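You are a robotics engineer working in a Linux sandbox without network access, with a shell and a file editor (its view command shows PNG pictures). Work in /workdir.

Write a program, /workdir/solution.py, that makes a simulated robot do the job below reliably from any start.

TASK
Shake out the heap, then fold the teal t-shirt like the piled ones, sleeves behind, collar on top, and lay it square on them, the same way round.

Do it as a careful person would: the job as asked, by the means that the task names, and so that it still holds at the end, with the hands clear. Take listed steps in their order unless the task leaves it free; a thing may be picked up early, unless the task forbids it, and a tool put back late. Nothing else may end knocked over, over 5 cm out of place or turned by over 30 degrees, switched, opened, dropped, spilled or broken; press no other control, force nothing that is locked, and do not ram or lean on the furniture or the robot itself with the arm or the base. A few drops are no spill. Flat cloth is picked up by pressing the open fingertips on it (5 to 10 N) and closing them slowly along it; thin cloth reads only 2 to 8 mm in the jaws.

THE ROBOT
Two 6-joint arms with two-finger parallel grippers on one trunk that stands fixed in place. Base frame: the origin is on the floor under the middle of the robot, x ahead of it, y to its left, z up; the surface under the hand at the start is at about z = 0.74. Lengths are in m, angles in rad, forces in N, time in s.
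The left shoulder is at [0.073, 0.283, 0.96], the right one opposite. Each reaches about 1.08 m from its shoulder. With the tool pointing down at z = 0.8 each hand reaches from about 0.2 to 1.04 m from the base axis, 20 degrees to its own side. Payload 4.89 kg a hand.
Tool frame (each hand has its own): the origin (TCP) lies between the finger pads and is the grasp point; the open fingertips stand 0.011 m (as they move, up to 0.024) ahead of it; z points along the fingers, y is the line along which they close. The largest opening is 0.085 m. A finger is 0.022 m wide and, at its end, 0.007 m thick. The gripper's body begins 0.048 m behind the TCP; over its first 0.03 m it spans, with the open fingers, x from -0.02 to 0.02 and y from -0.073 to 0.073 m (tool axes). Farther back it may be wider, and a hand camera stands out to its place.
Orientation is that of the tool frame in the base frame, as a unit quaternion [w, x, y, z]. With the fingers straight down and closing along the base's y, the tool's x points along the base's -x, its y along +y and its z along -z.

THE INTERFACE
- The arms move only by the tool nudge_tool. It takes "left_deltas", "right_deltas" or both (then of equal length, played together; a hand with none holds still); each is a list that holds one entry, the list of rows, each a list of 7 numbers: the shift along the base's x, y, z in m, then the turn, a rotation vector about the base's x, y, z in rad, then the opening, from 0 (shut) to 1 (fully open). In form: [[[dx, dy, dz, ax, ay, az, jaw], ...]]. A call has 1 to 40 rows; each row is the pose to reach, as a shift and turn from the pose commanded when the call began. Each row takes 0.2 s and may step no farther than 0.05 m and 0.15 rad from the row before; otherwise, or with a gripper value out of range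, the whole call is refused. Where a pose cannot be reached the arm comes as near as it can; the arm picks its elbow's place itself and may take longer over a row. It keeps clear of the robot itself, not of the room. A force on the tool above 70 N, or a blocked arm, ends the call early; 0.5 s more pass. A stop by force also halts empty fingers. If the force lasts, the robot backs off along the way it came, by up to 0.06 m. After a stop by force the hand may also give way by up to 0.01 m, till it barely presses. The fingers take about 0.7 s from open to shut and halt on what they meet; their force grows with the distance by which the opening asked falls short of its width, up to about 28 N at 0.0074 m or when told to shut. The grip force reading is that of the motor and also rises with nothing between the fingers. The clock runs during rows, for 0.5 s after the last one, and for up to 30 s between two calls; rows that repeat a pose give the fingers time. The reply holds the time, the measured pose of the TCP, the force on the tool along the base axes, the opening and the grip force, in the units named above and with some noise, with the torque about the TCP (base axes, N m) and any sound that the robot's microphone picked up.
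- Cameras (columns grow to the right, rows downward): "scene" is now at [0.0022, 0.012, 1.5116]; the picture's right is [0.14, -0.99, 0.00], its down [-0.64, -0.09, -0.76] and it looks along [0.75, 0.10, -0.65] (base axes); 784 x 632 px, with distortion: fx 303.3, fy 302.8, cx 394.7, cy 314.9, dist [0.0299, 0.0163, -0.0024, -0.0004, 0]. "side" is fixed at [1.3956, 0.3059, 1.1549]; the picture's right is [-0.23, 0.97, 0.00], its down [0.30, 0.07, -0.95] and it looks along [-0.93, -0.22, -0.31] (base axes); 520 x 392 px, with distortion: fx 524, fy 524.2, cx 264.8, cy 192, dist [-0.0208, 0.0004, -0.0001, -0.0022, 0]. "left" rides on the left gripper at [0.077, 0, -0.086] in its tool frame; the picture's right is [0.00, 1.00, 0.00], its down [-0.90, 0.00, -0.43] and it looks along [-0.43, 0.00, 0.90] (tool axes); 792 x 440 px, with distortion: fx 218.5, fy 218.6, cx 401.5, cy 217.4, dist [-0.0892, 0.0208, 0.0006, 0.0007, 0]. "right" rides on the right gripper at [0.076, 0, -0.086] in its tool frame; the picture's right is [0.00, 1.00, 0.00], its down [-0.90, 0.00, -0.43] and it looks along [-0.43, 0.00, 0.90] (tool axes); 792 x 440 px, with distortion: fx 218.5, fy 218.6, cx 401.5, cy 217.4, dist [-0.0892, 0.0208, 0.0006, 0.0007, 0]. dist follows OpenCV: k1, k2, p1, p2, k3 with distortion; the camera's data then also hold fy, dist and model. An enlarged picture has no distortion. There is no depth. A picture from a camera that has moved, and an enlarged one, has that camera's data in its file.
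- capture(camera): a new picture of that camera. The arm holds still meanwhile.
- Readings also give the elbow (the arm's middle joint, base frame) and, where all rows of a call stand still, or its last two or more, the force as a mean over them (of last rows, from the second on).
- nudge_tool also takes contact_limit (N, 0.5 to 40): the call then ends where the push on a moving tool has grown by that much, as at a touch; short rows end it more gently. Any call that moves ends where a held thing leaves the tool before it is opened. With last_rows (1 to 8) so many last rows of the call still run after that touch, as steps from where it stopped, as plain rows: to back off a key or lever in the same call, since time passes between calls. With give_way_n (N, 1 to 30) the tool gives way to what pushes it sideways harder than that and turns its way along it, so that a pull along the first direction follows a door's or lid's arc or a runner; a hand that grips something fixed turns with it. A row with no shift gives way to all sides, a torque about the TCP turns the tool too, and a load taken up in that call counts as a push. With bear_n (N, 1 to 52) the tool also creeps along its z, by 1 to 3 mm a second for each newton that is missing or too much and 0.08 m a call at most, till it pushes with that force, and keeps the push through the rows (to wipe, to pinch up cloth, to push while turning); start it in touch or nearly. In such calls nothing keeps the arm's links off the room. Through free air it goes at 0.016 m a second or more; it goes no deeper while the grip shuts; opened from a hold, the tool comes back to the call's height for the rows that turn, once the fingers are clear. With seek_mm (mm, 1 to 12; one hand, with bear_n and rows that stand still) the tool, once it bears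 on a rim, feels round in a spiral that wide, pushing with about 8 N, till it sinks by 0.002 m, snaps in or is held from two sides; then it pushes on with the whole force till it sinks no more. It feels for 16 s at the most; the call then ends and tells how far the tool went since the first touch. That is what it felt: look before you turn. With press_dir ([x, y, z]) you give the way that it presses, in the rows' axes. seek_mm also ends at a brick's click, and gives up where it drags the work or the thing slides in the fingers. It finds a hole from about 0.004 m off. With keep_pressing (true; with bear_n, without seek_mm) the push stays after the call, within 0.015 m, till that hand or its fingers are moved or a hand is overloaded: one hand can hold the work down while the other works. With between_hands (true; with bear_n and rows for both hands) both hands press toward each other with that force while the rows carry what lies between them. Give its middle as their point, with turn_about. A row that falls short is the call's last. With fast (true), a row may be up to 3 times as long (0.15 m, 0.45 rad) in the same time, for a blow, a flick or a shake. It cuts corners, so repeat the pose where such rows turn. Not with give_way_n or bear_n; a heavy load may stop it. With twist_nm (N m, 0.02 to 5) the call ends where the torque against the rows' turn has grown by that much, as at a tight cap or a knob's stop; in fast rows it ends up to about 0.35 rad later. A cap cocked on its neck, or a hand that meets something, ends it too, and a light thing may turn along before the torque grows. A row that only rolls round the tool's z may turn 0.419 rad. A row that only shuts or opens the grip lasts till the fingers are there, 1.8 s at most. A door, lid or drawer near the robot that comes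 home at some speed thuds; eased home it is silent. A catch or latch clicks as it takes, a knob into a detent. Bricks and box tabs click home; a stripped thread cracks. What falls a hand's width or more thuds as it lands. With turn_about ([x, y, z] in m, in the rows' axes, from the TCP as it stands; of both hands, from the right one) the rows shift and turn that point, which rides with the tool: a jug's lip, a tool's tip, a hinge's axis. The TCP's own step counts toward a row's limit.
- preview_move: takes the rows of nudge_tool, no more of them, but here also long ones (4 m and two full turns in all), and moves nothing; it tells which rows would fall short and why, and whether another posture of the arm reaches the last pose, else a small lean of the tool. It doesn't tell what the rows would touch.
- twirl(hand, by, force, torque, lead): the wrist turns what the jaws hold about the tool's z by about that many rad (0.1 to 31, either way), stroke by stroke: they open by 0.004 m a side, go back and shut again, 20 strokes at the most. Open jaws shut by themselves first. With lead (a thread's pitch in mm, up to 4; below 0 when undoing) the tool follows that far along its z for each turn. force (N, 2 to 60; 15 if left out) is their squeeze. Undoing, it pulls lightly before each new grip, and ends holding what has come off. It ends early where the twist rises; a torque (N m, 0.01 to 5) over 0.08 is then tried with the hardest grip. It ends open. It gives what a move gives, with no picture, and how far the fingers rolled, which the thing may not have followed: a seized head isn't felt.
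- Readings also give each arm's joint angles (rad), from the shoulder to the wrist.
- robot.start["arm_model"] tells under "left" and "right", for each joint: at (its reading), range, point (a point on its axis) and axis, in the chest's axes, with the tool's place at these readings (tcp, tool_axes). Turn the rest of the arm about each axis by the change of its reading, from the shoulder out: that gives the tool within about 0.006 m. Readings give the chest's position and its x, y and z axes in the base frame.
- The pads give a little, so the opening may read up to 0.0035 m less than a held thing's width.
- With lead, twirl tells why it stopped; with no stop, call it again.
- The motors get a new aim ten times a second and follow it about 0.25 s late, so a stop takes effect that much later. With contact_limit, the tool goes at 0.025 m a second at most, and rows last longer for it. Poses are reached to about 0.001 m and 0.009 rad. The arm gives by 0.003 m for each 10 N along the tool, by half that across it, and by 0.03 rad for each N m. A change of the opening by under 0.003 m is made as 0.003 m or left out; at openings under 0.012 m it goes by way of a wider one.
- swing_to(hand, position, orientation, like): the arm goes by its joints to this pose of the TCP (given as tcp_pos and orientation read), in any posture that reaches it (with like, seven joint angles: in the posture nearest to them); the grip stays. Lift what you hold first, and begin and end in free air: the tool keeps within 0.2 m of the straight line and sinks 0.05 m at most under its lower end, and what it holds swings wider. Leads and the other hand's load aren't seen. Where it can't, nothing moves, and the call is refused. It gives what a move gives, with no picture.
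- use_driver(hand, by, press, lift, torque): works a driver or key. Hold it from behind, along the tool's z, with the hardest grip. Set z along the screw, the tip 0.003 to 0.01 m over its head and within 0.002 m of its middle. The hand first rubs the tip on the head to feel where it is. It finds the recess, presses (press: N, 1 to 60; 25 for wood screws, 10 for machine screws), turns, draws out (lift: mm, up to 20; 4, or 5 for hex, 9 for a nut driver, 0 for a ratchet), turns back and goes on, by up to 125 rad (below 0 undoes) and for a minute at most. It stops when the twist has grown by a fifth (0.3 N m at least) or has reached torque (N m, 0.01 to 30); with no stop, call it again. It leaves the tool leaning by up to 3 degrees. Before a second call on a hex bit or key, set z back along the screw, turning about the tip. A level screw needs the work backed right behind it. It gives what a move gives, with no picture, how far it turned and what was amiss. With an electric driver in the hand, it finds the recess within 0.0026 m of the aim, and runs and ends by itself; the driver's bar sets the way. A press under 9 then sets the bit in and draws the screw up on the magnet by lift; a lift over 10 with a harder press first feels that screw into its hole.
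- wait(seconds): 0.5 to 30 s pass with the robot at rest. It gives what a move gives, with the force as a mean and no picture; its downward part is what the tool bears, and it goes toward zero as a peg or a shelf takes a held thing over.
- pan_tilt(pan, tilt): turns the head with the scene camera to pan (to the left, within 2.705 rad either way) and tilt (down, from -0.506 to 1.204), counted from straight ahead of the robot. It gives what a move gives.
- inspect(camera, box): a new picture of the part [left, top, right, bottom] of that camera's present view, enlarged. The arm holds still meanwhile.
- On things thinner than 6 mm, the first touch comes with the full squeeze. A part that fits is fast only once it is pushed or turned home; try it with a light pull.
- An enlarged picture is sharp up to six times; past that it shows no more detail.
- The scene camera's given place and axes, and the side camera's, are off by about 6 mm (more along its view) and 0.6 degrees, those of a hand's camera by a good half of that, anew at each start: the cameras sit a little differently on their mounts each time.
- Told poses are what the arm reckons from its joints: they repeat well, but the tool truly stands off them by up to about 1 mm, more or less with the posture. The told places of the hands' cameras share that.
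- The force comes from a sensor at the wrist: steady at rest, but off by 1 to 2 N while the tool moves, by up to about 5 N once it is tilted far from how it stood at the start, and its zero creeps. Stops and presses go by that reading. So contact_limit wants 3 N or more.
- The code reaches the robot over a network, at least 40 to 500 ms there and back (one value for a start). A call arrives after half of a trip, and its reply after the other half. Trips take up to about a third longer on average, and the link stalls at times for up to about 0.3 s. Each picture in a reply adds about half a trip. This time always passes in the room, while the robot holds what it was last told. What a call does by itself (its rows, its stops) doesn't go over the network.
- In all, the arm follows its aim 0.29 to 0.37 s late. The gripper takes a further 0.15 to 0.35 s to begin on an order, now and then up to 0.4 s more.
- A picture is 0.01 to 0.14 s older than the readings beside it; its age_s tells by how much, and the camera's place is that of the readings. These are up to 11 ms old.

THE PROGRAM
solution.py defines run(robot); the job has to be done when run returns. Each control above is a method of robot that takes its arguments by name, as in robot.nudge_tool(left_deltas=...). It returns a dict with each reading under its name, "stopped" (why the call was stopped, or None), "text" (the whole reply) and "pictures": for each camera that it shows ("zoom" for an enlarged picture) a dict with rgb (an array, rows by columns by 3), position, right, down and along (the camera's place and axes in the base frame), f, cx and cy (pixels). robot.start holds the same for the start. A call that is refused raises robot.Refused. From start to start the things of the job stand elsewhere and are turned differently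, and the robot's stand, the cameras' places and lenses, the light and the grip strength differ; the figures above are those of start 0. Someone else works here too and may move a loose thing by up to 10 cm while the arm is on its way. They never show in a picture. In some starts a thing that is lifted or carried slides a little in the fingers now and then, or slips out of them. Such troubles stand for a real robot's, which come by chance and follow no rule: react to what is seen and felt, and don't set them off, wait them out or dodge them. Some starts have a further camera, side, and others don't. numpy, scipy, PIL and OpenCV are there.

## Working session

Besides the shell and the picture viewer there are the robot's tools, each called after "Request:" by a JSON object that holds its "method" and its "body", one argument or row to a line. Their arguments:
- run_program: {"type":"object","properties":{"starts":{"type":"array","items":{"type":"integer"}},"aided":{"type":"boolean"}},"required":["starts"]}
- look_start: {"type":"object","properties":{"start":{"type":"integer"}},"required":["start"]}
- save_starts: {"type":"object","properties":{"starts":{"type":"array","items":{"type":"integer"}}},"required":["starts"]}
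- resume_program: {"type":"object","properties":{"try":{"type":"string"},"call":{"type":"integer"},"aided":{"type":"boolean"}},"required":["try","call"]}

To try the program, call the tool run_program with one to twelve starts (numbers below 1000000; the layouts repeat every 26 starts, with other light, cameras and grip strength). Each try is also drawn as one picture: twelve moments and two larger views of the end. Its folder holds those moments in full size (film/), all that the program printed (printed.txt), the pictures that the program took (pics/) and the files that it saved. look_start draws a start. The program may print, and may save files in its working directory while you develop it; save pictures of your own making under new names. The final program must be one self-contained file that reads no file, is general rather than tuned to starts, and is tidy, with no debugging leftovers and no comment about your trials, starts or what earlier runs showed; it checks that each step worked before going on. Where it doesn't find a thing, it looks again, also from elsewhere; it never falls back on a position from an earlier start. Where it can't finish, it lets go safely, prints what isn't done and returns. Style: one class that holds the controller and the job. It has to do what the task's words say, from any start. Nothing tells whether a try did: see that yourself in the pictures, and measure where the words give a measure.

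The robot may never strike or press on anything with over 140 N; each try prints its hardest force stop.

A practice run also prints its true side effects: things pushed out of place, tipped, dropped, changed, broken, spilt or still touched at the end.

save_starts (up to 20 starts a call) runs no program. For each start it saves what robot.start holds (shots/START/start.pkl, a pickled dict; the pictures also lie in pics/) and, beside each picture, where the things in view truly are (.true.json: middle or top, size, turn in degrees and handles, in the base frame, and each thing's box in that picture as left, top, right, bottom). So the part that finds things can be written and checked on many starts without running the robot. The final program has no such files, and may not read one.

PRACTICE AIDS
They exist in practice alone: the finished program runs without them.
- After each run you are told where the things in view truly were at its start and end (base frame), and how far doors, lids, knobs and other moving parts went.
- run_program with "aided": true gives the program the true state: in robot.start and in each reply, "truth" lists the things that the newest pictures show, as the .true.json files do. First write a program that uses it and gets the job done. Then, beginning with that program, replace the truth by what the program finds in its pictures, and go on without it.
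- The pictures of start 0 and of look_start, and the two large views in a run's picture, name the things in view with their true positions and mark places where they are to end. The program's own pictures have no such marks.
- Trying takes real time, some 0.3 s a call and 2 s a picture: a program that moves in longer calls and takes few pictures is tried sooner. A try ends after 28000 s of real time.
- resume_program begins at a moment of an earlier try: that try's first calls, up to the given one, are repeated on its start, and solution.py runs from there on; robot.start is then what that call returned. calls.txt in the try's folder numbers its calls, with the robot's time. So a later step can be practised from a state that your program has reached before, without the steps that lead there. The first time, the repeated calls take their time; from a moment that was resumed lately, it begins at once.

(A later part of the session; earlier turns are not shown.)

```bash
cd /workdir; ls; ls runs | tail -30; wc -l dev/core.py; cat solution.py
```

```text
dev
pics
runs
shots
solution.py
start0
tools
view
005_start20
005_start22
005_start23
005_start3
005_start5
005_start9
006_start12
006_start14
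006_start15
006_start18
006_start19
006_start20
006_start21
006_start22
006_start24
006_start25
006_start7
006_start8
007_start0
007_start10
007_start13
007_start17
007_start2
007_start20
007_start22
007_start23
007_start35
007_start5
007_start6
007_start9
1193 dev/core.py
import sys
sys.path.insert(0, '/workdir/dev')
from dbg import *
LOW = dict(REVERSE=0.025, FAR=-0.002)
V = {0: dict(TILT=0.1), 5: dict(TILT=0.2), 6: dict(TILT=0.1, FLING=0.25, **LOW), 9: dict(TILT=0.1, FLING=0.3), 35: dict(TILT=0.2, FLING=0.3),
     17: dict(TILT=0.1), 23: dict(TILT=0.2, **LOW), 2: dict(TILT=0.0, FLING=0.3), 13: dict(TILT=0.2, FLING=0.3, **LOW), 20: dict(TILT=0.28),
     22: dict(TILT=0.1, **LOW), 10: dict(TILT=0.1, FLING=0.3)}
class Exp(Dbg):
    mode = None
    def is_neat(self, strip):
        neat = super().is_neat(strip); self.log('NEAT', neat)
        return neat or self.strips > 0 or not self.plan_refold(strip)
    def stack(self, strip, plan):
        pile = self.pile; collar, top = heading(pile['turn']), pile['top'] - self.table_z
        fold = pile['middle'] - collar * (TOP_HALF / 2 - 0.031)
        if self.mode == 'fling':
            poses = plan[0]; line = self.line_on_pile(self.helds[id(poses)][1])
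            legs = self.lift_both(poses, fold - 0.2 * collar, top + TOP_HALF + 0.06, line, 0.35, TOP_HALF + 0.11)
            self.span += 0.008
            far = max(d for d in np.arange(0, 0.24, 0.01) if all(self.solve(h, p)[0] > 0.005 for h, p in self.pair(fold + d * collar, top + TOP_HALF + 0.04, line).items()))
            self.log('far', far)
            legs += [({}, 0.2, 4), (self.pair(fold + far * collar, top + TOP_HALF + 0.05, line), 0.74), ({}, 0.74),
                     (self.pair(fold + collar * 0.05, top + 0.07, line), 0.74), ({}, 0.2), (self.pair(fold, top + 0.034, line), 0.12)]
            self.carry(poses, legs, pile['middle']); self.on_pile(strip); return True
        if self.mode == 'single':
            self.pile = dict(pile, middle=np.array([0.72, -0.17]), top=0.74)
            plan = self.plan_half_fold(strip, 0.004); self.pile = pile
            self.carry(*plan); self.look(self.spot, apart=0.13, height=0.33)
            mask, motif = self.find_shirt(); box = self.box_of(mask, motif); self.note('packet', mask, [], motif, text=box, z=0.755)
            xy = box['middle'] - heading(box['turn']) * (box['length'] / 2 - 0.028)
            pose = self.pinch_pose('right', xy, box['turn'], 0.6, 0, 0.012)[1]
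            self.pinch({'right': pose}); yaw = pose[3] + wrap(pile['turn'] - box['turn'])
            at = lambda p, z: {'right': self.aim('right', p, z, yaw)}
            self.move((at(xy, 0.35), 0.25), (at(fold + collar * TOP_HALF, top + TOP_HALF + 0.06), 0.3))
            self.note('hang', cameras=('side', 'scene'))
            self.move((at(fold + collar * (TOP_HALF - 0.025), top + TOP_HALF - 0.01), 0.15), (at(fold + collar * 0.04, top + 0.06), 0.18),
                      (at(fold + collar * 0.005, top + 0.034), 0.12), *self.release(at(fold + collar * 0.005, top + 0.034), 0.4))
            self.on_pile(strip); return True
        core.TIME_ALLOWED = 0
        return super().stack(strip, plan)
    def pinch_middle(self, xy, level):
        if core.TIME_ALLOWED == 0: raise KeyboardInterrupt
        return super().pinch_middle(xy, level)
def run(robot):
    d = Exp(robot); n = which_start(robot); d.mode = {9: 'single', 35: 'fling'}.get(n)
    core.TIME_ALLOWED = 165
    for k, v in V[n].items(): setattr(core, k, v)
    d.log(V[n])
    try:
        d.run()
        if n in (2, 22, 6): d.let_go()
    except KeyboardInterrupt: pass
    except Exception:
        d.log(traceback.format_exc()); print(traceback.format_exc()[-600:])
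```

```bash
cd /workdir; sed -n 1,420p dev/core.py
```

```text
"""Shakes out a heaped t-shirt, folds it like the piled ones and lays it on them."""

import re
from contextlib import suppress
from itertools import islice

import cv2
import numpy as np
from scipy import ndimage, optimize
from scipy.spatial.transform import Rotation

HANDS = ("left", "right")
OTHER = {"left": "right", "right": "left"}
SIDE = {"left": 1, "right": -1}
UP = np.array([0.0, 0.0, 1.0])
DOWN = Rotation.from_quat([0, 1, 0, 0])

# The map of the table: size of a cell, place of the first cell, number of cells along x and y.
CELL = 0.0025
ORIGIN = np.array([0.1, -1.1])
GRID = (540, 900)

# The flat t-shirt, from the middle of its neck: x to the side, y toward the collar.
SLEEVE = np.array([0.272, -0.108])
HEM = np.array([0.172, -0.45])
HALF_OUTLINE = np.array([(0, 0), (0.04, 0.002), (0.055, 0.012), (0.072, -0.003), (0.15, -0.032), SLEEVE,
                         (0.222, -0.19), (0.175, -0.175), HEM, (0, HEM[1])])
OUTLINE = np.vstack([HALF_OUTLINE, HALF_OUTLINE[-2:0:-1] * [-1, 1]])
PRINT = np.array([0.0, -0.165])
MIDDLE = np.array([0.0, -0.2])

SPLAY = 0.17  # how far two hands that work close together lean apart
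CORNER_JAW = 0.35  # narrow enough to pinch up only the top layer
FOLD_JAW = 0.6  # wide enough to pinch up all layers
TILT = 0.12  # how much higher the sleeve is held than the hem, as an angle
FLING = 0.0
HALF_STRIP = 0.096  # from the middle of the shirt to its side folds
BULGE = 0.007  # how far a fold rolls out beyond the line where it was pinched
FAR = -0.009
REVERSE = 0.04
SLANT = 0.01
TOP_HALF = 0.238  # from the collar to the fold across the shirt
TIME_ALLOWED = 600.0


def unit(v):
    v = np.asarray(v, float)
    return v / max(np.linalg.norm(v), 1e-9)


def heading(a):
    return np.array([np.cos(a), np.sin(a)])


def angle_of(v):
    return np.arctan2(v[1], v[0])


def across(v):
    return np.array([-v[1], v[0]])


def axes_at(a):
    return np.array([heading(a), across(heading(a))])


def wrap(a, period=2 * np.pi):
    return (a + period / 2) % period - period / 2


def norm(v):
    return np.linalg.norm(v, axis=-1)


class ShirtFolder:
    """A pose is [x, y, z, yaw, lean x, lean y, jaw]; the lean is the fingers' tilt from straight down."""

    def __init__(self, robot):
        self.robot = robot
        self.state = robot.start
        self.table_z = 0.74
        self.jaw = {h: 1.0 for h in HANDS}
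        self.arms = {h: self.read_arm(h) for h in HANDS}
        self.cells = np.stack(np.meshgrid(*map(np.arange, GRID), indexing="ij"), -1) * CELL + ORIGIN
        self.pattern = self.signed_distance(self.fill(OUTLINE + self.cells[GRID[0] // 2, GRID[1] // 2]))
        self.pictures = {}
        self.troubles = (RuntimeError, robot.Refused)
        self.chance = np.random.default_rng(0)
        self.pile = None
        self.grabs = 0
        self.opened = 0.0
        self.spreads = 0
        self.refolds = 0
        self.strips = 0
        self.held_side = 0
        self.far_error = 0.0

    # ------------------------------------------------------------------ the arms

    def read_arm(self, hand):
        model = self.state["arm_model"][hand]
        point = np.array(model["point"])
        normal = np.array(model["axis"][1])

        def span(a, b):
            d = point[b] - point[a]
            return norm(d - normal * (d @ normal))

        return dict(base=point[0] + self.state["chest position"], upper=span(1, 3), fore=span(3, 4),
                    offset=(point[5] - point[0]) @ normal, wrist=abs((point[6] - point[5]) @ model["axis"][5]),
                    tool=abs((model["tcp"] - point[5]) @ model["axis"][6]))

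    @staticmethod
    def rotation(pose):
        return Rotation.from_rotvec([pose[5], -pose[4], 0]) * Rotation.from_rotvec([0, 0, pose[3]]) * DOWN

    def bearing(self, hand, xy):
        """The direction in which the arm points when its hand is over xy."""
        arm = self.arms[hand]
        d = np.asarray(xy)[:2] - arm["base"][:2]
        return angle_of(d) - np.arcsin(np.clip(arm["offset"] / max(norm(d), 1e-6), -1, 1))

    def pose(self, hand):
        w, x, y, z = self.state[hand + "_orientation"]
        turn = Rotation.from_quat([x, y, z, w])
        axis = turn.apply(UP)
        lean = unit(axis[:2]) * np.arccos(np.clip(-axis[2], -1, 1))
        yaw = (Rotation.from_rotvec([lean[1], -lean[0], 0]).inv() * turn * DOWN.inv()).as_rotvec()[2]
        position = np.array(self.state[hand + "_tcp_pos"])
        ahead = self.bearing(hand, position - axis * self.arms[hand]["tool"])
        return np.array([*position, ahead + wrap(yaw - ahead), *lean, self.jaw[hand]])

    def solve(self, hand, pose):
        """The reach to spare at a pose (below 0 if there is none), and balls that fill the arm's links."""
        arm = self.arms[hand]
        tx, ty, tz = self.rotation(pose).as_matrix().T
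        tcp, base, upper, fore = pose[:3], arm["base"], arm["upper"], arm["fore"]
        flange = tcp - arm["tool"] * tz
        ahead = self.bearing(hand, flange)
        radial = np.append(heading(ahead), 0)
        normal = np.array([-radial[1], radial[0], 0])
        side = normal * arm["offset"]
        link = unit(np.cross(tz, normal))
        wrist = flange - arm["wrist"] * link - side
        out, high = (wrist - base) @ radial, (wrist - base)[2]
        length = np.hypot(out, high)
        bend = np.arccos(np.clip((upper ** 2 + length ** 2 - fore ** 2) / (2 * upper * length), -1, 1))
        rise = np.arctan2(high, out) + bend
        elbow = base + upper * (np.cos(rise) * radial + np.sin(rise) * UP)
        roll = np.arctan2(np.cross(link, tx) @ tz, -link @ tx)
        spare = min(upper + fore - 0.012 - length, out - 0.12, 0.92 - abs(tz @ normal),
                    2.98 - max(abs(roll), abs(pose[3] - ahead)))
        spread = (0.03 + 0.025 * pose[6]) * ty
        tips = (0.004 + 0.0425 * pose[6]) * ty
        links = [(base, base + 1.25 * side, 0.07), (base + side, elbow + side, 0.062),
                 (elbow + 1.25 * side, elbow, 0.07), (elbow, wrist, 0.052),
                 (wrist - 0.1 * side, wrist + side, 0.05), (wrist + side - 0.02 * link, flange, 0.05),
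                 (flange - 0.015 * tz, tcp - 0.088 * tz, 0.044),
                 (tcp - 0.08 * tz, tcp + 0.077 * tx - 0.086 * tz, 0.025)]
        for sign in (1, -1):
            links += [(tcp - 0.1 * tz + 0.4 * sign * spread, tcp - 0.05 * tz + sign * spread, 0.024),
                      (tcp - 0.04 * tz + sign * tips, tcp + 0.005 * tz + sign * tips, 0.014)]
        a, b, radius = map(np.array, zip(*links))
        centres = a[:, None] + np.linspace(0, 1, 8)[:, None] * (b - a)[:, None]
        return spare, np.c_[centres.reshape(-1, 3), np.repeat(radius, 8)]

    def clearance(self, poses):
        """The gap between the two arms; a hand without a pose is taken where it is."""
        a, b = (self.solve(h, poses[h] if h in poses else self.pose(h))[1] for h in HANDS)
        return (norm(a[:, None, :3] - b[None, :, :3]) - a[:, None, 3] - b[None, :, 3]).min()

    def aim(self, hand, xy, height, yaw=None, lean=(0, 0), jaw=None):
        """A pose at a height over the table, leaning outward by as much more as the arm's reach needs."""
        ahead = self.bearing(hand, xy)
        yaw = ahead if yaw is None else np.clip(yaw, ahead - 2.85, ahead + 2.85)
        outward = unit(xy - self.arms[hand]["base"][:2])
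        jaw = self.jaw[hand] if jaw is None else jaw
        best = None
        for more in np.arange(0, min(1.35, 0.6 + 4 * height) - outward @ lean, 0.05).tolist() or [0]:
            pose = np.array([*xy, self.table_z + height, yaw, *(lean + outward * more), jaw])
            spare = self.solve(hand, pose)[0]
            if spare > 0.005:
                return pose
            if best is None or spare > best[0] + 1e-3:
                best = spare, pose
        return best[1]

    @staticmethod
    def raised(pose, by, jaw=None):
        return np.array([pose[0], pose[1], pose[2] + by, *pose[3:6], pose[6] if jaw is None else jaw])

    # -------------------------------------------------------------------- moving

    def call(self, name, **arguments):
        reply = getattr(self.robot, name)(**arguments)
        if "left_tcp_pos" in reply:
            self.state = reply
        return reply

    def route(self, legs, start=None):
        """Turns legs (goals by hand, speed in m/s, least number of rows) into one pose a row for each hand."""
        here = dict(start or {h: self.pose(h) for h in HANDS if any(h in leg[0] for leg in legs)})
        paths = {h: [] for h in here}
        for goals, speed, *least in legs:
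            steps = {h: goals[h] - here[h] if h in goals else np.zeros(7) for h in here}
            rate = np.clip(speed * 0.56, 0.12, 0.38)
            rows = max(max(norm(d[:3]) / (0.2 * speed), norm(d[3:6]) / rate) for d in steps.values())
            rows = max(int(np.ceil(rows - 1e-6)), 1, *least)
            for h, step in steps.items():
                paths[h] += [here[h] + step * (k + 1) / rows for k in range(rows)]
                here[h] = here[h] + step
        return paths

    def gap_on(self, legs, start=None):
        """The least gap between the arms along the legs."""
        paths = self.route([(leg[0], 0.6) for leg in legs], start)
        return min(self.clearance(dict(zip(paths, poses))) for poses in zip(*paths.values()))

    def transit(self, goals):
        """Legs that take empty hands to their goals; one after the other, or by a wider way, if the arms would meet."""
        ways = [[goals]]
        for hand in goals if len(goals) == 2 else ():
            other = OTHER[hand]
            ways += [[{hand: goals[hand]}, goals], [{other: self.aside(other, goals[hand])}, {hand: goals[hand]}, goals]]
        ways = [[(poses, 0.6, 2) for poses in way] for way in ways]
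        enough = min(0.03, self.clearance(goals) - 0.008)
        return next((way for way in ways if self.gap_on(way) > enough), None) or max(ways, key=self.gap_on)

    def move(self, *legs, **options):
        """Plays the legs; raises RuntimeError if the robot stops them unasked or stays well short of them."""
        if any(leg[1] > 0.22 for leg in legs):
            options["fast"] = True
        paths = {hand: np.array(path) for hand, path in self.route(legs).items()}
        done, count = 0, max(map(len, paths.values()))
        while done < count:
            for hand, path in paths.items():
                start = self.pose(hand)
                rows, turn = [], np.zeros(3)
                for pose in path[done:done + 40]:
                    short = (self.rotation(pose) * self.rotation(start).inv()).as_rotvec()
                    turn = min((short, short - 2 * np.pi * unit(short)), key=lambda t: norm(t - turn))
                    rows.append(np.r_[pose[:3] - start[:3], turn, np.clip(pose[6], 0, 1)].tolist())
                options[hand + "_deltas"] = [rows]
            reply = self.call("nudge_tool", **options)
            cut = re.search(r"row (\d+)", reply["text"]) if reply["stopped"] or "out of reach" in reply["text"] else None
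            done += int(cut[1]) if cut else len(rows)
            self.jaw.update({hand: path[done - 1, 6] for hand, path in paths.items()})
            if reply["stopped"]:
                if "contact_limit" in options:
                    return
                raise RuntimeError(reply["stopped"])
            if cut:
                if max(norm(self.pose(hand)[:3] - path[done - 1, :3]) for hand, path in paths.items()) > 0.04:
                    raise RuntimeError("a hand could not reach its place")
                return self.move(*[({h: p[k] for h, p in paths.items()}, 0.7 if "fast" in options else 0.22) for k in range(done, count)],
                                 **{k: v for k, v in options.items() if "deltas" not in k}) if done < count else None

    # ------------------------------------------------------------------- the map

    @staticmethod
    def to_cell(xy):
        return (np.asarray(xy)[..., :2] - ORIGIN) / CELL

    def sample(self, layer, xy):
        i, j = np.moveaxis(np.round(self.to_cell(xy)).astype(int), -1, 0)
        return layer[i.clip(0, GRID[0] - 1), j.clip(0, GRID[1] - 1)]

    def fill(self, polygon):
        mask = np.zeros(GRID, np.uint8)
        cv2.fillPoly(mask, [np.round(self.to_cell(polygon)[:, ::-1] * 8).astype(np.int32)], 1, shift=3)
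        return mask > 0

    @staticmethod
    def distance_from(mask):
        return cv2.distanceTransform((~mask).astype(np.uint8), cv2.DIST_L2, 5) * CELL

    def signed_distance(self, mask):
        return self.distance_from(mask) - self.distance_from(~mask) + np.where(mask, CELL / 2, -CELL / 2)

    @staticmethod
    def morph(mask, operation, size):
        return cv2.morphologyEx(mask.astype(np.uint8), operation,
                                cv2.getStructuringElement(cv2.MORPH_ELLIPSE, (size, size))) > 0

    @staticmethod
    def blobs(mask, least):
        """The connected parts of a mask that have at least this area, holes filled, the largest first."""
        outlines = cv2.findContours(mask.astype(np.uint8), cv2.RETR_EXTERNAL, cv2.CHAIN_APPROX_NONE)[0]
        return [cv2.drawContours(np.zeros(GRID, np.uint8), [o], -1, 1, -1) > 0
                for o in sorted(outlines, key=cv2.contourArea, reverse=True) if cv2.contourArea(o) * CELL ** 2 >= least]

    @staticmethod
    def rim(mask):
        outlines = cv2.findContours(mask.astype(np.uint8), cv2.RETR_EXTERNAL, cv2.CHAIN_APPROX_NONE)[0]
        return max(outlines, key=len)[:, 0, ::-1] * CELL + ORIGIN

    def hull(self, mask):
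        return self.fill(cv2.convexHull(self.rim(mask).astype(np.float32))[:, 0])

    # -------------------------------------------------------------------- seeing

    @staticmethod
    def project(picture, points):
        d = points - picture["position"]
        depth = d @ picture["along"]
        safe = np.maximum(depth, 0.005)
        x, y = d @ picture["right"] / safe, d @ picture["down"] / safe
        k1, k2, p1, p2, k3 = picture.get("dist", np.zeros(5))
        r2 = np.minimum(x * x + y * y, 5.0)
        gain = 1 + r2 * (k1 + r2 * (k2 + r2 * k3))
        u = x * gain + 2 * p1 * x * y + p2 * (r2 + 2 * x * x)
        v = y * gain + 2 * p2 * x * y + p1 * (r2 + 2 * y * y)
        return picture["f"] * u + picture["cx"], picture.get("fy", picture["f"]) * v + picture["cy"], depth

    def photo(self, camera):
        return self.with_arms(self.call("capture", camera=camera)["pictures"][camera])

    def with_arms(self, picture):
        """Adds to a picture the mask of what the arms hide in it."""
        hidden = np.zeros(picture["rgb"].shape[:2], np.uint8)
        cos, sin = heading(np.linspace(0, 2 * np.pi, 12, endpoint=False))[..., None]
        balls = np.vstack([self.solve(h, self.pose(h))[1] for h in HANDS])
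        sight = balls[:, :3] - picture["position"]
        a = np.cross(sight, [0.3, 0.5, 0.8])
        b = np.cross(sight, a)
        rings = cos * (a / (norm(a)[:, None] + 1e-9))[:, None] + sin * (b / (norm(b)[:, None] + 1e-9))[:, None]
        spots = np.stack(self.project(picture, balls[:, None, :3] + 1.15 * balls[:, None, 3:] * rings), -1)
        for link, distance in zip(spots.reshape(-1, 8, 12, 3), norm(sight).reshape(-1, 8)):
            for k in range(7 if distance.min() > 0.03 else 0):
                outline = link[k:k + 2].reshape(-1, 3)
                outline = outline[outline[:, 2] > 0.006, :2].clip(-3000, 3000).astype(np.int32)
                if len(outline) > 2:
                    cv2.fillConvexPoly(hidden, cv2.convexHull(outline), 1)
        return dict(picture, hidden=cv2.dilate(hidden, np.ones((7, 7), np.uint8)))

    def from_above(self, picture, z):
        """The picture laid on the level z: its colours in the map's cells, and which cells it shows."""
        nodes = self.cells[::4, ::4] + 1.5 * CELL
        fields = self.project(picture, np.dstack([nodes, np.full(nodes.shape[:2], z)]))
        u, v, depth = (cv2.resize(f.astype(np.float32), GRID[::-1]) for f in fields)
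        colours = cv2.remap(picture["rgb"], u, v, cv2.INTER_LINEAR)
        hidden = cv2.remap(picture["hidden"], u, v, cv2.INTER_NEAREST, borderValue=1)
        return cv2.GaussianBlur(colours.astype(np.float32), (0, 0), 0.7), (hidden == 0) & (depth > 0.02)

    @staticmethod
    def is_teal(colours):
        r, g, b = np.moveaxis(colours + 1, -1, 0)
        return (g > 1.12 * r + 1) & (b > 0.85 * r + 1) & (g > 0.97 * b)

    def chart(self, z):
        """Where the newest pictures show teal cloth on the level z, and where the red band of its print."""
        shown, bare, teal, red = (np.zeros(GRID, bool) for _ in range(4))
        for camera, picture in self.pictures.items():
            colours, seen = self.from_above(picture, z)
            if camera == "scene":
                seen &= ~shown
            cloth = seen & self.is_teal(colours)
            lit = seen & ~cloth & (colours[..., 0] > 35)
            near = lit & (self.distance_from(self.morph(cloth, cv2.MORPH_OPEN, 7)) < 0.1)
            if near.sum() > 200:
                redness = colours[..., 0] / (colours[..., 1] + 1)
                red |= near & (redness > 1.17 * np.median(redness[near]))
            bare |= lit
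            teal |= cloth
            shown |= seen
        return self.morph(self.morph(teal & ~bare, cv2.MORPH_OPEN, 3), cv2.MORPH_CLOSE, 3), red

    def print_in(self, outline, teal, red):
        """The gaps in the teal inside an outline that are the print: enclosed by cloth, or with the red band."""
        gaps, count = ndimage.label(self.morph(outline & ~teal, cv2.MORPH_OPEN, 3))
        inner = self.morph(outline, cv2.MORPH_ERODE, 3)
        labels = np.arange(1, count + 1)
        size, banded, exposed = (ndimage.sum_labels(m, gaps, labels) for m in (gaps > 0, red, ~inner))
        return np.isin(gaps, labels[(size > 30) & ((banded > 12) | (exposed == 0))])

    def lookout(self, hand, spot, height):
        """A pose from which the hand's camera looks down on a spot."""
        base = self.arms[hand]["base"][:2]
        spot = base + unit(spot - base) * max(norm(spot - base), 0.36)
        for back in np.arange(0, 1.0, 0.02):
            xy = spot + unit(base - spot) * back
            lean = unit(spot - xy) * min(0.7, 0.8 * np.arctan2(back, height))
            pose = np.array([*xy, self.table_z + height, self.bearing(hand, xy), *lean, 1.0])
            if self.solve(hand, pose)[0] > 0.01:
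                break
        return pose

    def aside(self, hand, *poses):
        """A pose for an idle hand that keeps it clear of these poses of the other one."""
        for turn in np.arange(-0.2, 1.3, 0.15):
            pose = self.lookout(hand, self.arms[hand]["base"][:2] + 0.55 * heading(SIDE[hand] * turn), 0.4)
            if min(self.clearance({hand: pose, OTHER[hand]: p}) for p in poses) > 0.12:
                break
        return pose

    def look(self, spot, hands=HANDS, apart=0.15, height=0.4):
        """Brings the free hands over a spot and takes pictures with their cameras and the head's."""
        side = across(unit(spot))
        for more in np.arange(0, 0.5, 0.03):
            poses = {h: self.lookout(h, spot + side * SIDE[h] * (apart + more), height) for h in hands}
            if self.clearance(poses) > 0.05:
                break
        self.move(*self.transit(poses))
        self.pictures = {camera: self.photo(camera) for camera in (*hands, "scene")}

    # ----------------------------------------------------------- table and pile

    def find_table(self, picture, things):
        """Grows a rectangle from the things on the table out to where the wood ends; maps the free wood."""
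        colours, seen = self.from_above(picture, self.table_z)
        gap = self.distance_from(things)
        seen &= gap > 0.015
        tone = np.log(cv2.GaussianBlur(colours, (0, 0), 0.8) + 8)
        wood = np.median(tone[seen & (gap < 0.1)], axis=0)
        grey = tone.mean(-1)
        tint = np.abs(tone[..., 0] - tone[..., 1] - wood[0] + wood[1])
        near = self.morph(seen & (gap < 0.3), cv2.MORPH_ERODE, 7) & (np.abs(cv2.blur(grey, (9, 9)) - wood.mean()) < 0.4)
        slope = (cv2.Sobel(grey, cv2.CV_32F, 0, 1) + 1j * cv2.Sobel(grey, cv2.CV_32F, 1, 0))[near]
        axes = axes_at(np.angle(np.sum(np.minimum(np.abs(slope), 0.5) ** 2 * np.exp(4j * np.angle(slope)))) / 4)
        middle = self.cells[things].mean(0) @ axes.T
```

```bash
cd /workdir; sed -n 420,800p dev/core.py
```

```text
        middle = self.cells[things].mean(0) @ axes.T
        limits = np.array([middle - 0.15, middle + 0.15]).T
        other = (tint > 0.1) | (np.abs(grey - wood.mean()) > 0.55)
        for axis, end in [(0, 0), (0, 1), (1, 0), (1, 1)] * 3:
            out = middle[axis] + (2 * end - 1) * np.arange(0.0, 1.3, 0.005)
            along = np.linspace(limits[1 - axis, 0] + 0.02, limits[1 - axis, 1] - 0.02, 60)
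            spots = out[:, None, None] * axes[axis] + along[None, :, None] * axes[1 - axis]
            inside = ((self.to_cell(spots) >= 0) & (self.to_cell(spots) < GRID)).all(-1)
            known = self.sample(seen, spots) & inside
            known = known[4:] & known[:-4]
            level = self.sample(grey, spots)
            change = (np.abs(level[4:] - level[:-4]) > 0.13) | self.sample(other, spots)[4:]
            edge = ((change & known).sum(1) > 0.6 * known.sum(1)) & (known.sum(1) >= 8)
            edge = ndimage.minimum_filter1d(edge, 3, origin=-1) | ~inside[4:].any(1)
            limits[axis, end] = out[np.argmax(edge) + 3] if edge.any() else out[-1]
        local = self.cells @ axes.T
        self.table = np.minimum(local - limits[:, 0], limits[:, 1] - local).min(-1)
        self.clutter = self.morph(seen & (gap > 0.06) & (self.table > 0.02) & (tint > 0.2), cv2.MORPH_OPEN, 7)

    def box_of(self, mask, motif):
        """The rectangle round a folded shirt: its middle, width, length and the direction of its collar."""
        (y, x), _, degrees = cv2.minAreaRect((self.rim(mask)[:, ::-1] * 1000).astype(np.float32))
        away = np.array([x, y]) / 1000 - self.cells[motif].mean(0)
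        turn = angle_of(away) + wrap(-np.radians(degrees) - angle_of(away), np.pi / 2)
        local = self.cells[mask] @ axes_at(turn).T
        low, high = np.percentile(local, [2, 98], axis=0)
        length, width = (high - low) / 0.96
        return dict(middle=(low + high) / 2 @ axes_at(turn), width=width, length=length, turn=turn,
                    filled=mask.sum() * CELL ** 2 / (width * length))

    def find_pile(self, z, near=None):
        """The well-filled teal rectangle with a print on it, on the level z."""
        teal, red = self.chart(z)
        boxes = []
        for blob in self.blobs(teal, 0.02):
            hull = self.hull(blob)
            motif = self.print_in(self.morph(hull, cv2.MORPH_ERODE, 5), teal, red)
            if motif.sum() * CELL ** 2 > 0.002:
                boxes.append(self.box_of(blob | motif | self.morph(motif, cv2.MORPH_DILATE, 7) & hull, motif))
        boxes = [b for b in boxes if b["filled"] > 0.88 and 0.75 < b["width"] / b["length"] < 1.15 and b["length"] < 0.33
                 and (near is None or norm(b["middle"] - near) < 0.16)]
        return dict(max(boxes, key=lambda b: b["filled"]), z=z) if boxes else None

    def level_of(self, middle, low, high):
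        """The height at which the two hands' cameras agree best on the print near a place."""
        window = norm(self.cells - middle) < 0.12

        def mismatch(z):
            views = [self.from_above(self.pictures[h], z) for h in HANDS]
            both = window & views[0][1] & views[1][1]
            return -np.corrcoef(*(colours[both, 0] for colours, _ in views))[0, 1] if both.sum() > 500 else 1.0

        return optimize.minimize_scalar(mismatch, bounds=(low, high), method="bounded", options=dict(xatol=0.001)).x

    def feel_top(self, xy, guess):
        """The height of the pile, by a light touch."""
        hand = min(HANDS, key=lambda h: norm(xy - self.arms[h]["base"][:2]))
        above = self.aim(hand, xy, guess - self.table_z + 0.05, jaw=0.0)
        self.move(*self.transit({hand: self.raised(above, 0.1), OTHER[hand]: self.aside(OTHER[hand], above)}), ({hand: above}, 0.3))
        self.move(({hand: self.raised(above, -0.05)}, 0.025), contact_limit=3.0)
        top = self.pose(hand)[2] - 0.023
        self.move(({hand: self.raised(above, 0.12)}, 0.5))
        return top

    def outline_of(self, box, margin=0.0):
        corners = np.array([[1, 1], [1, -1], [-1, -1], [-1, 1]]) * (np.array([box["length"], box["width"]]) / 2 + margin)
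        return box["middle"] + corners @ axes_at(box["turn"])

    def set_pile(self, pile):
        self.pile, self.known_sites = pile, {}
        self.off_pile = self.signed_distance(self.fill(self.outline_of(pile)))
        self.room = np.minimum(np.minimum(self.table, self.off_pile), self.distance_from(self.clutter) - 0.05)

    def measure_pile(self, near, top=None):
        """Looks closely at the pile; feels for its height if that is not known."""
        for apart in (0.13, 0.2, 0.28):
            self.look(near, apart=apart, height=0.17 + apart)
            top = top or self.feel_top(near, self.level_of(near, self.table_z + 0.01, self.table_z + 0.12))
            pile = self.find_pile(top - 0.01, near)
            if pile:
                return self.set_pile(dict(pile, top=top))
        raise RuntimeError("the pile is not in sight")

    def track_pile(self):
        """Follows the pile if the newest pictures show that it was moved."""
        pile = self.find_pile(self.pile["top"] - 0.01, self.pile["middle"])
        if pile and norm(pile["middle"] - self.pile["middle"]) > 0.03:
            self.set_pile(dict(self.pile, middle=pile["middle"], turn=pile["turn"]))

    def teal_things(self, picture, near, within):
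        colours, seen = self.from_above(picture, self.table_z)
        teal = self.is_teal(colours) & seen & (norm(self.cells - near) < within)
        return np.any([np.zeros(GRID, bool), *self.blobs(teal, 0.006)[:2]], axis=0)

    def survey(self):
        """Finds the table, the pile and the heap, turning the head and looking again if need be."""
        for pan in (None, 0.0, -0.6, 0.6):
            if pan is not None:
                self.call("pan_tilt", pan=pan, tilt=0.8)
            things = self.teal_things(self.photo("scene"), (0, 0), 1.3)
            if not things.any():
                continue
            self.spot = self.cells[things].mean(0)
            self.look(self.spot, apart=0.2 if pan is None else 0.12 + 0.3 * abs(pan))
            things |= self.teal_things(self.pictures["scene"], self.spot, 0.45)
            pile = self.find_pile(self.table_z + 0.035)
            if pile:
                self.find_table(self.pictures["scene"], things)
                self.measure_pile(pile["middle"])
                heap = things & (self.off_pile > 0.05)
                if heap.any():
                    self.spot = self.cells[heap].mean(0)
                return
        raise RuntimeError("the pile is not in sight")

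    # ----------------------------------------------------------------- the shirt

    def find_shirt(self):
        """The shirt on the table and its print, from the newest pictures."""
        teal, red = self.chart(self.table_z + 0.004)
        teal &= (self.table > 0.004) & (self.off_pile > 0.015) & ~self.clutter
        parts = self.blobs(self.morph(teal, cv2.MORPH_CLOSE, 25), 0.006)
        if not parts:
            return None
        motif = self.print_in(parts[0], teal, red)
        mask = self.blobs(self.morph(parts[0] & teal | motif, cv2.MORPH_CLOSE, 5), 0)[0]
        self.spot = self.cells[mask].mean(0)
        return mask, motif & mask

    def locate(self):
        """Looks for the shirt where it should be, then over the rest of the table."""
        for spot in (self.spot, *(0.65 * heading(a) for a in (0.0, 0.6, -0.6))):
            self.look(spot)
            self.track_pile()
            shirt = self.find_shirt()
            if shirt and norm(self.spot - spot) > 0.15:
                self.look(self.spot)
                shirt = self.find_shirt()
            if shirt:
                return shirt
        return None

    def off_pattern(self, local):
        """How far points, given in the shirt's own axes, lie outside its flat outline."""
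        at = np.moveaxis(local / CELL + np.array(GRID) // 2, -1, 0)
        return ndimage.map_coordinates(self.pattern, at, order=1, mode="nearest")

    def fit(self, mask, motif):
        """Lays the flat outline over the shirt so that it covers it and explains most of its rim."""
        def some(points, count):
            return points[np.linspace(0, len(points) - 1, min(count, len(points))).astype(int)]

        printed = motif.sum() * CELL ** 2 > 0.0006
        rim, body = some(self.rim(mask), 120), some(self.cells[mask], 60)
        marks = some(self.cells[motif], 20 * printed)
        points = np.vstack([rim, body, marks])

        def misfit(places, blur):
            places = np.atleast_2d(places)
            d = points - places[:, None, :2]
            cos, sin = heading(places[:, 2:])
            local = np.stack([d[..., 0] * cos + d[..., 1] * sin, d[..., 1] * cos - d[..., 0] * sin], -1) + MIDDLE
            off = self.off_pattern(local[:, :len(rim) + len(body)])
            cost = np.clip(off / 0.03, 0, 1).mean(1) - np.exp(-0.5 * (off[:, :len(rim)] / blur) ** 2).mean(1)
            if printed:
                cost += 0.3 * np.clip(norm(local[:, -len(marks):] - PRINT) / 0.06 - 1, 0, 1).mean(1)
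            return cost

        shifts = np.arange(-0.12, 0.121, 0.03)
        places = np.stack(np.meshgrid(shifts, shifts, np.arange(0, 2 * np.pi, np.pi / 18)), -1).reshape(-1, 3)
        places[:, :2] += body.mean(0)
        steps = np.vstack([np.zeros(3), np.diag([0.015, 0.015, 0.08])])

        def refine(place, blur):
            return optimize.minimize(lambda p: misfit(p, blur)[0], place, method="Nelder-Mead",
                                     options=dict(initial_simplex=place + steps, xatol=1e-3, fatol=1e-3))

        best = min((refine(p, 0.012) for p in places[np.argsort(misfit(places, 0.022))[:8]]), key=lambda r: r.fun)
        best = refine(best.x, 0.007)
        axes = axes_at(best.x[2])
        origin = best.x[:2] - MIDDLE @ axes
        on_chest = norm((self.cells[motif] - origin) @ axes.T - PRINT) < 0.085
        off = self.off_pattern((rim - origin) @ axes.T)
        return dict(origin=origin, axes=axes, explained=(np.abs(off) < 0.015).mean(), outside=(off > 0.025).mean(),
                    open=(mask & self.fill(origin + OUTLINE @ axes)).sum() / (self.pattern < 0).sum(),
                    front=on_chest.sum() * CELL ** 2 > 0.0005)

    def corner_grip(self, mask, corner):
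        """Where to pinch a corner of the cloth, and the direction in which to close the fingers."""
        points = self.cells[mask]
        inward = unit(points[norm(points - corner) < 0.06].mean(0) - corner)
        return corner + 0.022 * inward, angle_of(inward) + np.pi / 2

    def cloth_share(self, mask, xy, radius):
        i, j = np.round(self.to_cell(xy)).astype(int)
        window = np.s_[max(i - 25, 0):i + 26, max(j - 25, 0):j + 26]
        return mask[window][norm(self.cells[window] - xy) < radius].mean()

    def free_corners(self, mask, fit):
        """The sleeve tips and hem corners that stand out of the rim, with how well their edges match the flat shirt."""
        rim = self.rim(mask)
        pattern = self.rim(self.fill(fit["origin"] + OUTLINE @ fit["axes"]))
        found = {}
        for kind, place, outward in (("sleeve", SLEEVE, (1, 0.1)), ("hem", HEM, (0.7, -0.7))):
            for side in (1, -1):
                expected = fit["origin"] + place * [side, 1] @ fit["axes"]
                near = rim[norm(rim - expected) < 0.08]
                if len(near):
                    corner = near[np.argmax(near @ (np.multiply(outward, [side, 1]) @ fit["axes"]))]
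                    if norm(corner - expected) < 0.06 and self.cloth_share(mask, corner, 0.04) < 0.42:
                        edges = pattern[norm(pattern - expected) < 0.1] + corner - expected
                        found[kind, side] = corner, (norm(edges[:, None] - rim).min(1) < 0.012).mean()
        return found

    def as_strip(self, mask, motif):
        """The measures of the shirt if it lies print up with both sides folded under."""
        if motif.sum() * CELL ** 2 < 0.003:
            return None
        rim = self.rim(mask)
        along = np.linalg.eigh(np.cov(self.cells[mask].T))[1][:, 1]
        mark = self.cells[motif].mean(0)
        along *= np.sign((mark - self.cells[mask].mean(0)) @ along)
        axes = np.array([along, across(along)])
        local = (rim - mark) @ axes.T
        hem, collar = np.percentile(local[:, 0], [3, 99])
        if not 0.4 < collar - hem < 0.5:
            return None
        edges, ragged = {}, {}
        for side in (1, -1):
            edge = local[(local[:, 1] * side > 0.03) & (local[:, 0] > hem + 0.025) & (local[:, 0] < collar - 0.055)]
            if len(edge) < 50:
                return None
            edges[side] = np.polyfit(*edge.T, 1)
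            ragged[side] = np.abs(edge[:, 1] - np.polyval(edges[side], edge[:, 0])).max()
        widths = np.polyval(edges[1] - edges[-1], [collar - 0.04, hem + 0.02])
        if not (0.13 < widths.min() and widths.max() < 0.29 and max(ragged.values()) < 0.05 and 0.13 < collar < 0.21
                and 0.88 < mask.sum() * CELL ** 2 / widths.mean() / (collar - hem) < 1.1):
            return None
        return dict(mark=mark, axes=axes, collar=collar, hem=hem, edges=edges, widths=widths, ragged=ragged,
                    offset=-np.polyval(edges[1] + edges[-1], 0) / 2)

    def on_pile(self, strip):
        """How far the shirt's middle lies off the pile's, and how far cloth juts over the pile's four edges."""
        pile, axes = self.pile, axes_at(self.pile["turn"])
        self.look(pile["middle"], apart=0.13, height=0.3)
        stacks = [b for b in self.blobs(self.morph(self.chart(pile["top"] + 0.008)[0], cv2.MORPH_OPEN, 5), 0.01)
                  if (b & (self.off_pile < 0)).any()]
        if not stacks:
            return None
        motif = self.print_in(self.morph(self.hull(stacks[0]), cv2.MORPH_ERODE, 5), *self.chart(pile["top"] + 0.02))
        if motif.sum() * CELL ** 2 < 0.004:
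            return None
        local = (self.rim(stacks[0]) - pile["middle"]) @ axes.T
        shift = (self.cells[motif].mean(0) - pile["middle"]) @ axes.T + [strip["collar"] - TOP_HALF / 2, -strip["offset"]]
        return shift, np.array([local.max(0), -local.min(0)]) - np.array([pile["length"], pile["width"]]) / 2

    # ------------------------------------------------------------------ pinching

    def pinch_pose(self, hand, xy, closing, jaw, slack, level=0.0, turn=0.0, lean=(0, 0)):
        """The cost and pose for both fingertips on the cloth round xy, closing about along a direction."""
        ahead = self.bearing(hand, xy)
        options = [(np.inf, None)]
        for twist in sorted(np.linspace(-slack, slack, 2 * int(slack / 0.15) + 1), key=abs):
            yaw = ahead - turn / 2 + wrap(closing + twist - np.pi / 2 - ahead + turn / 2, np.pi)
            fingers = xy + np.outer([-0.03, 0, 0.03], across(heading(yaw)))
            if level < 0.02 and self.sample(self.off_pile, fingers).min() < 0.025:
                continue
            outward = heading(yaw) * np.sign(np.cos(yaw - ahead))
            for tilt in np.arange(outward @ lean, min(0.56, options[-1][0] - 0.3 * abs(twist)), 0.05):
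                height = level + (0.024 - 0.013 * jaw ** 2.4) * np.cos(tilt) + 0.011 * abs(np.sin(tilt))
                pose = np.array([*(xy - outward * 0.012 * tilt), self.table_z + height, yaw, *(outward * tilt), jaw])
                if min(self.solve(hand, self.raised(pose, by))[0] for by in (0, 0.07)) > 0:
                    options.append((0.3 * abs(twist) + tilt, pose))
                    break
        return options[-1]

    def pinch(self, poses):
        """Presses the open fingertips on the cloth and closes them slowly along it; an empty other hand makes way."""
        def at(height):
            return {h: self.raised(p, height) for h, p in poses.items()}

        idle = {h: self.aside(h, *poses.values()) for h in HANDS if h not in poses and not self.holds(h)}
        self.move(*self.transit({**at(0.08), **idle}), (at(0.02), 0.3), (at(0.003), 0.1))
        here = {h: self.pose(h) for h in poses}
        rows = int(2 + 7 * max(p[6] for p in poses.values()))
        legs = [(here, 0.1, 2)]
        for k in range(1, rows + 3):
            sway, share = 0.001 * (k % 2), max(0, 1 - k / rows)
            legs.append(({h: np.r_[p[:2] + sway * heading(p[3]), p[2:6], p[6] * share] for h, p in here.items()}, 0.1))
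        self.move(*legs, bear_n=7.0)
        self.check_grip(poses)

    def holds(self, hand):
        return self.jaw[hand] < 0.01 and self.state[hand + "_grip_width"] > 0.001

    def check_grip(self, hands):
        for hand in hands:
            if not self.holds(hand):
                raise RuntimeError(f"the {hand} hand holds no cloth")

    def release(self, poses, jaw):
        """Legs that open the hands and draw them back along the fingers and up."""
        opened = {h: self.raised(p, 0.004 + 0.04 * jaw * np.sin(norm(p[4:6])), jaw) for h, p in poses.items()}
        back = {h: p - np.r_[0.05 * self.rotation(p).apply(UP), 0, 0, 0, 0] for h, p in opened.items()}
        return [(opened, 0.1, 2), ({h: self.raised(p, 0.002) for h, p in opened.items()}, 0.1, 2), (back, 0.25),
                ({h: self.raised(p, 0.07) for h, p in back.items()}, 0.5)]

    def put_down(self, legs, spot):
        """Plays legs that end with the cloth lying round a spot, checks that it came along, and lets go."""
        self.move(*legs)
        self.check_grip(HANDS)
        self.spot = spot
        self.move(*self.release(legs[-1][0], 0.4))

    def carry(self, poses, legs, spot):
        self.pinch(poses)
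        self.put_down(legs, spot)

    def let_go(self):
        """Lowers what the hands hold, opens them and takes them out of the way, as far as each of these goes."""
        for hand in HANDS:
            pose = self.pose(hand)
            with suppress(*self.troubles):
                if self.holds(hand) and pose[2] > self.table_z + 0.12:
                    self.move(({hand: self.aim(hand, pose[:2], 0.11, pose[3])}, 0.3))
        for hand in HANDS:
            pose = self.pose(hand)
            with suppress(*self.troubles):
                self.move(({hand: self.raised(pose, 0.004, 0.7)}, 0.1, 4),
                          ({hand: self.aim(hand, pose[:2], max(0.2, pose[2] - self.table_z), pose[3], jaw=0.7)}, 0.3))
        for hand in HANDS:
            home = self.lookout(hand, self.arms[hand]["base"][:2] + [0.5, 0], 0.35)
            with suppress(*self.troubles):
                self.call("swing_to", hand=hand, position=home[:3].tolist(),
                          orientation=np.roll(self.rotation(home).as_quat(), 1).tolist(),
                          like=list(self.robot.start[hand + "_joint angles"]))

    # ------------------------------------------------------------------ carrying

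    def sites(self, cloth, reaches, favoured=0.0):
        """Places and directions, with their least margins; first those with most room for the cloth and reach for the hands.

        The cloth's outline and the hands' points are given ahead and to the left of that place. A hand's
        points come with the reach allowed; the first is where it comes down.
        """
        edges = zip(np.asarray(cloth), np.roll(cloth, 1, 0))
        cloth = np.vstack([np.linspace(a, b, 1 + int(norm(b - a) / 0.04), endpoint=False) for a, b in edges])
        cloth = np.vstack([cloth, (cloth[::4] + cloth.mean(0)) / 2, cloth.mean(0)])
        places = self.cells[60:400:6, 80:820:6].reshape(-1, 2)
        places = places[(self.sample(self.room, places) > -0.02) & (norm(places) < 1.05), None]
        found = []
        for turn in np.radians(np.arange(-60, 61, 10)):
            room, reach = [self.sample(self.room, places + cloth @ axes_at(turn))], []
            for hand, points in reaches.items():
                points = np.asarray(points)
                spots = places + points[:, :2] @ axes_at(turn)
                radius = norm(spots - self.arms[hand]["base"][:2])
                room.append(self.sample(self.off_pile, spots[:, :1]) - 0.04)
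                reach += [points[:, 2] - radius, radius - 0.32, spots[..., 0] - 0.3]
            room, reach = np.hstack(room), np.hstack(reach)
            least = np.minimum(room.min(1), reach.min(1))
            score = (least.clip(None, 0.07) + 0.1 * room.clip(None, 0.15).mean(1) + 0.3 * reach.clip(None, 0.2).mean(1)
                     - 0.015 * abs(turn - favoured))
            for _ in range(5):
                k = score.argmax()
                found.append((score[k], places[k, 0], turn, least[k]))
                score[norm(places[:, 0] - places[k, 0]) < 0.04] = -np.inf
        return [site[1:] for site in sorted(found, key=lambda site: -site[0])[:40]]

    def plan_hold(self, grips, jaw, slack=0.0, level=0.0, line=None, gap=0.01):
        """The ways for both hands to pinch two grips (place, closing direction, point of the shirt), with their costs."""
        options = []
        for order in (grips, grips[::-1]):
            grip = dict(zip(HANDS, order))
            between = grip["left"][0] - grip["right"][0]
            held = {h: np.asarray(grip[h][2]) for h in HANDS}
            start = wrap(angle_of(between) - np.pi / 2)
            end = line(held) - np.pi / 2 if line else 0.0
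            if max(abs(start), abs(end)) > 1.9:
                continue
            splay = SPLAY * (norm(between) < 0.25) * unit(between)
```

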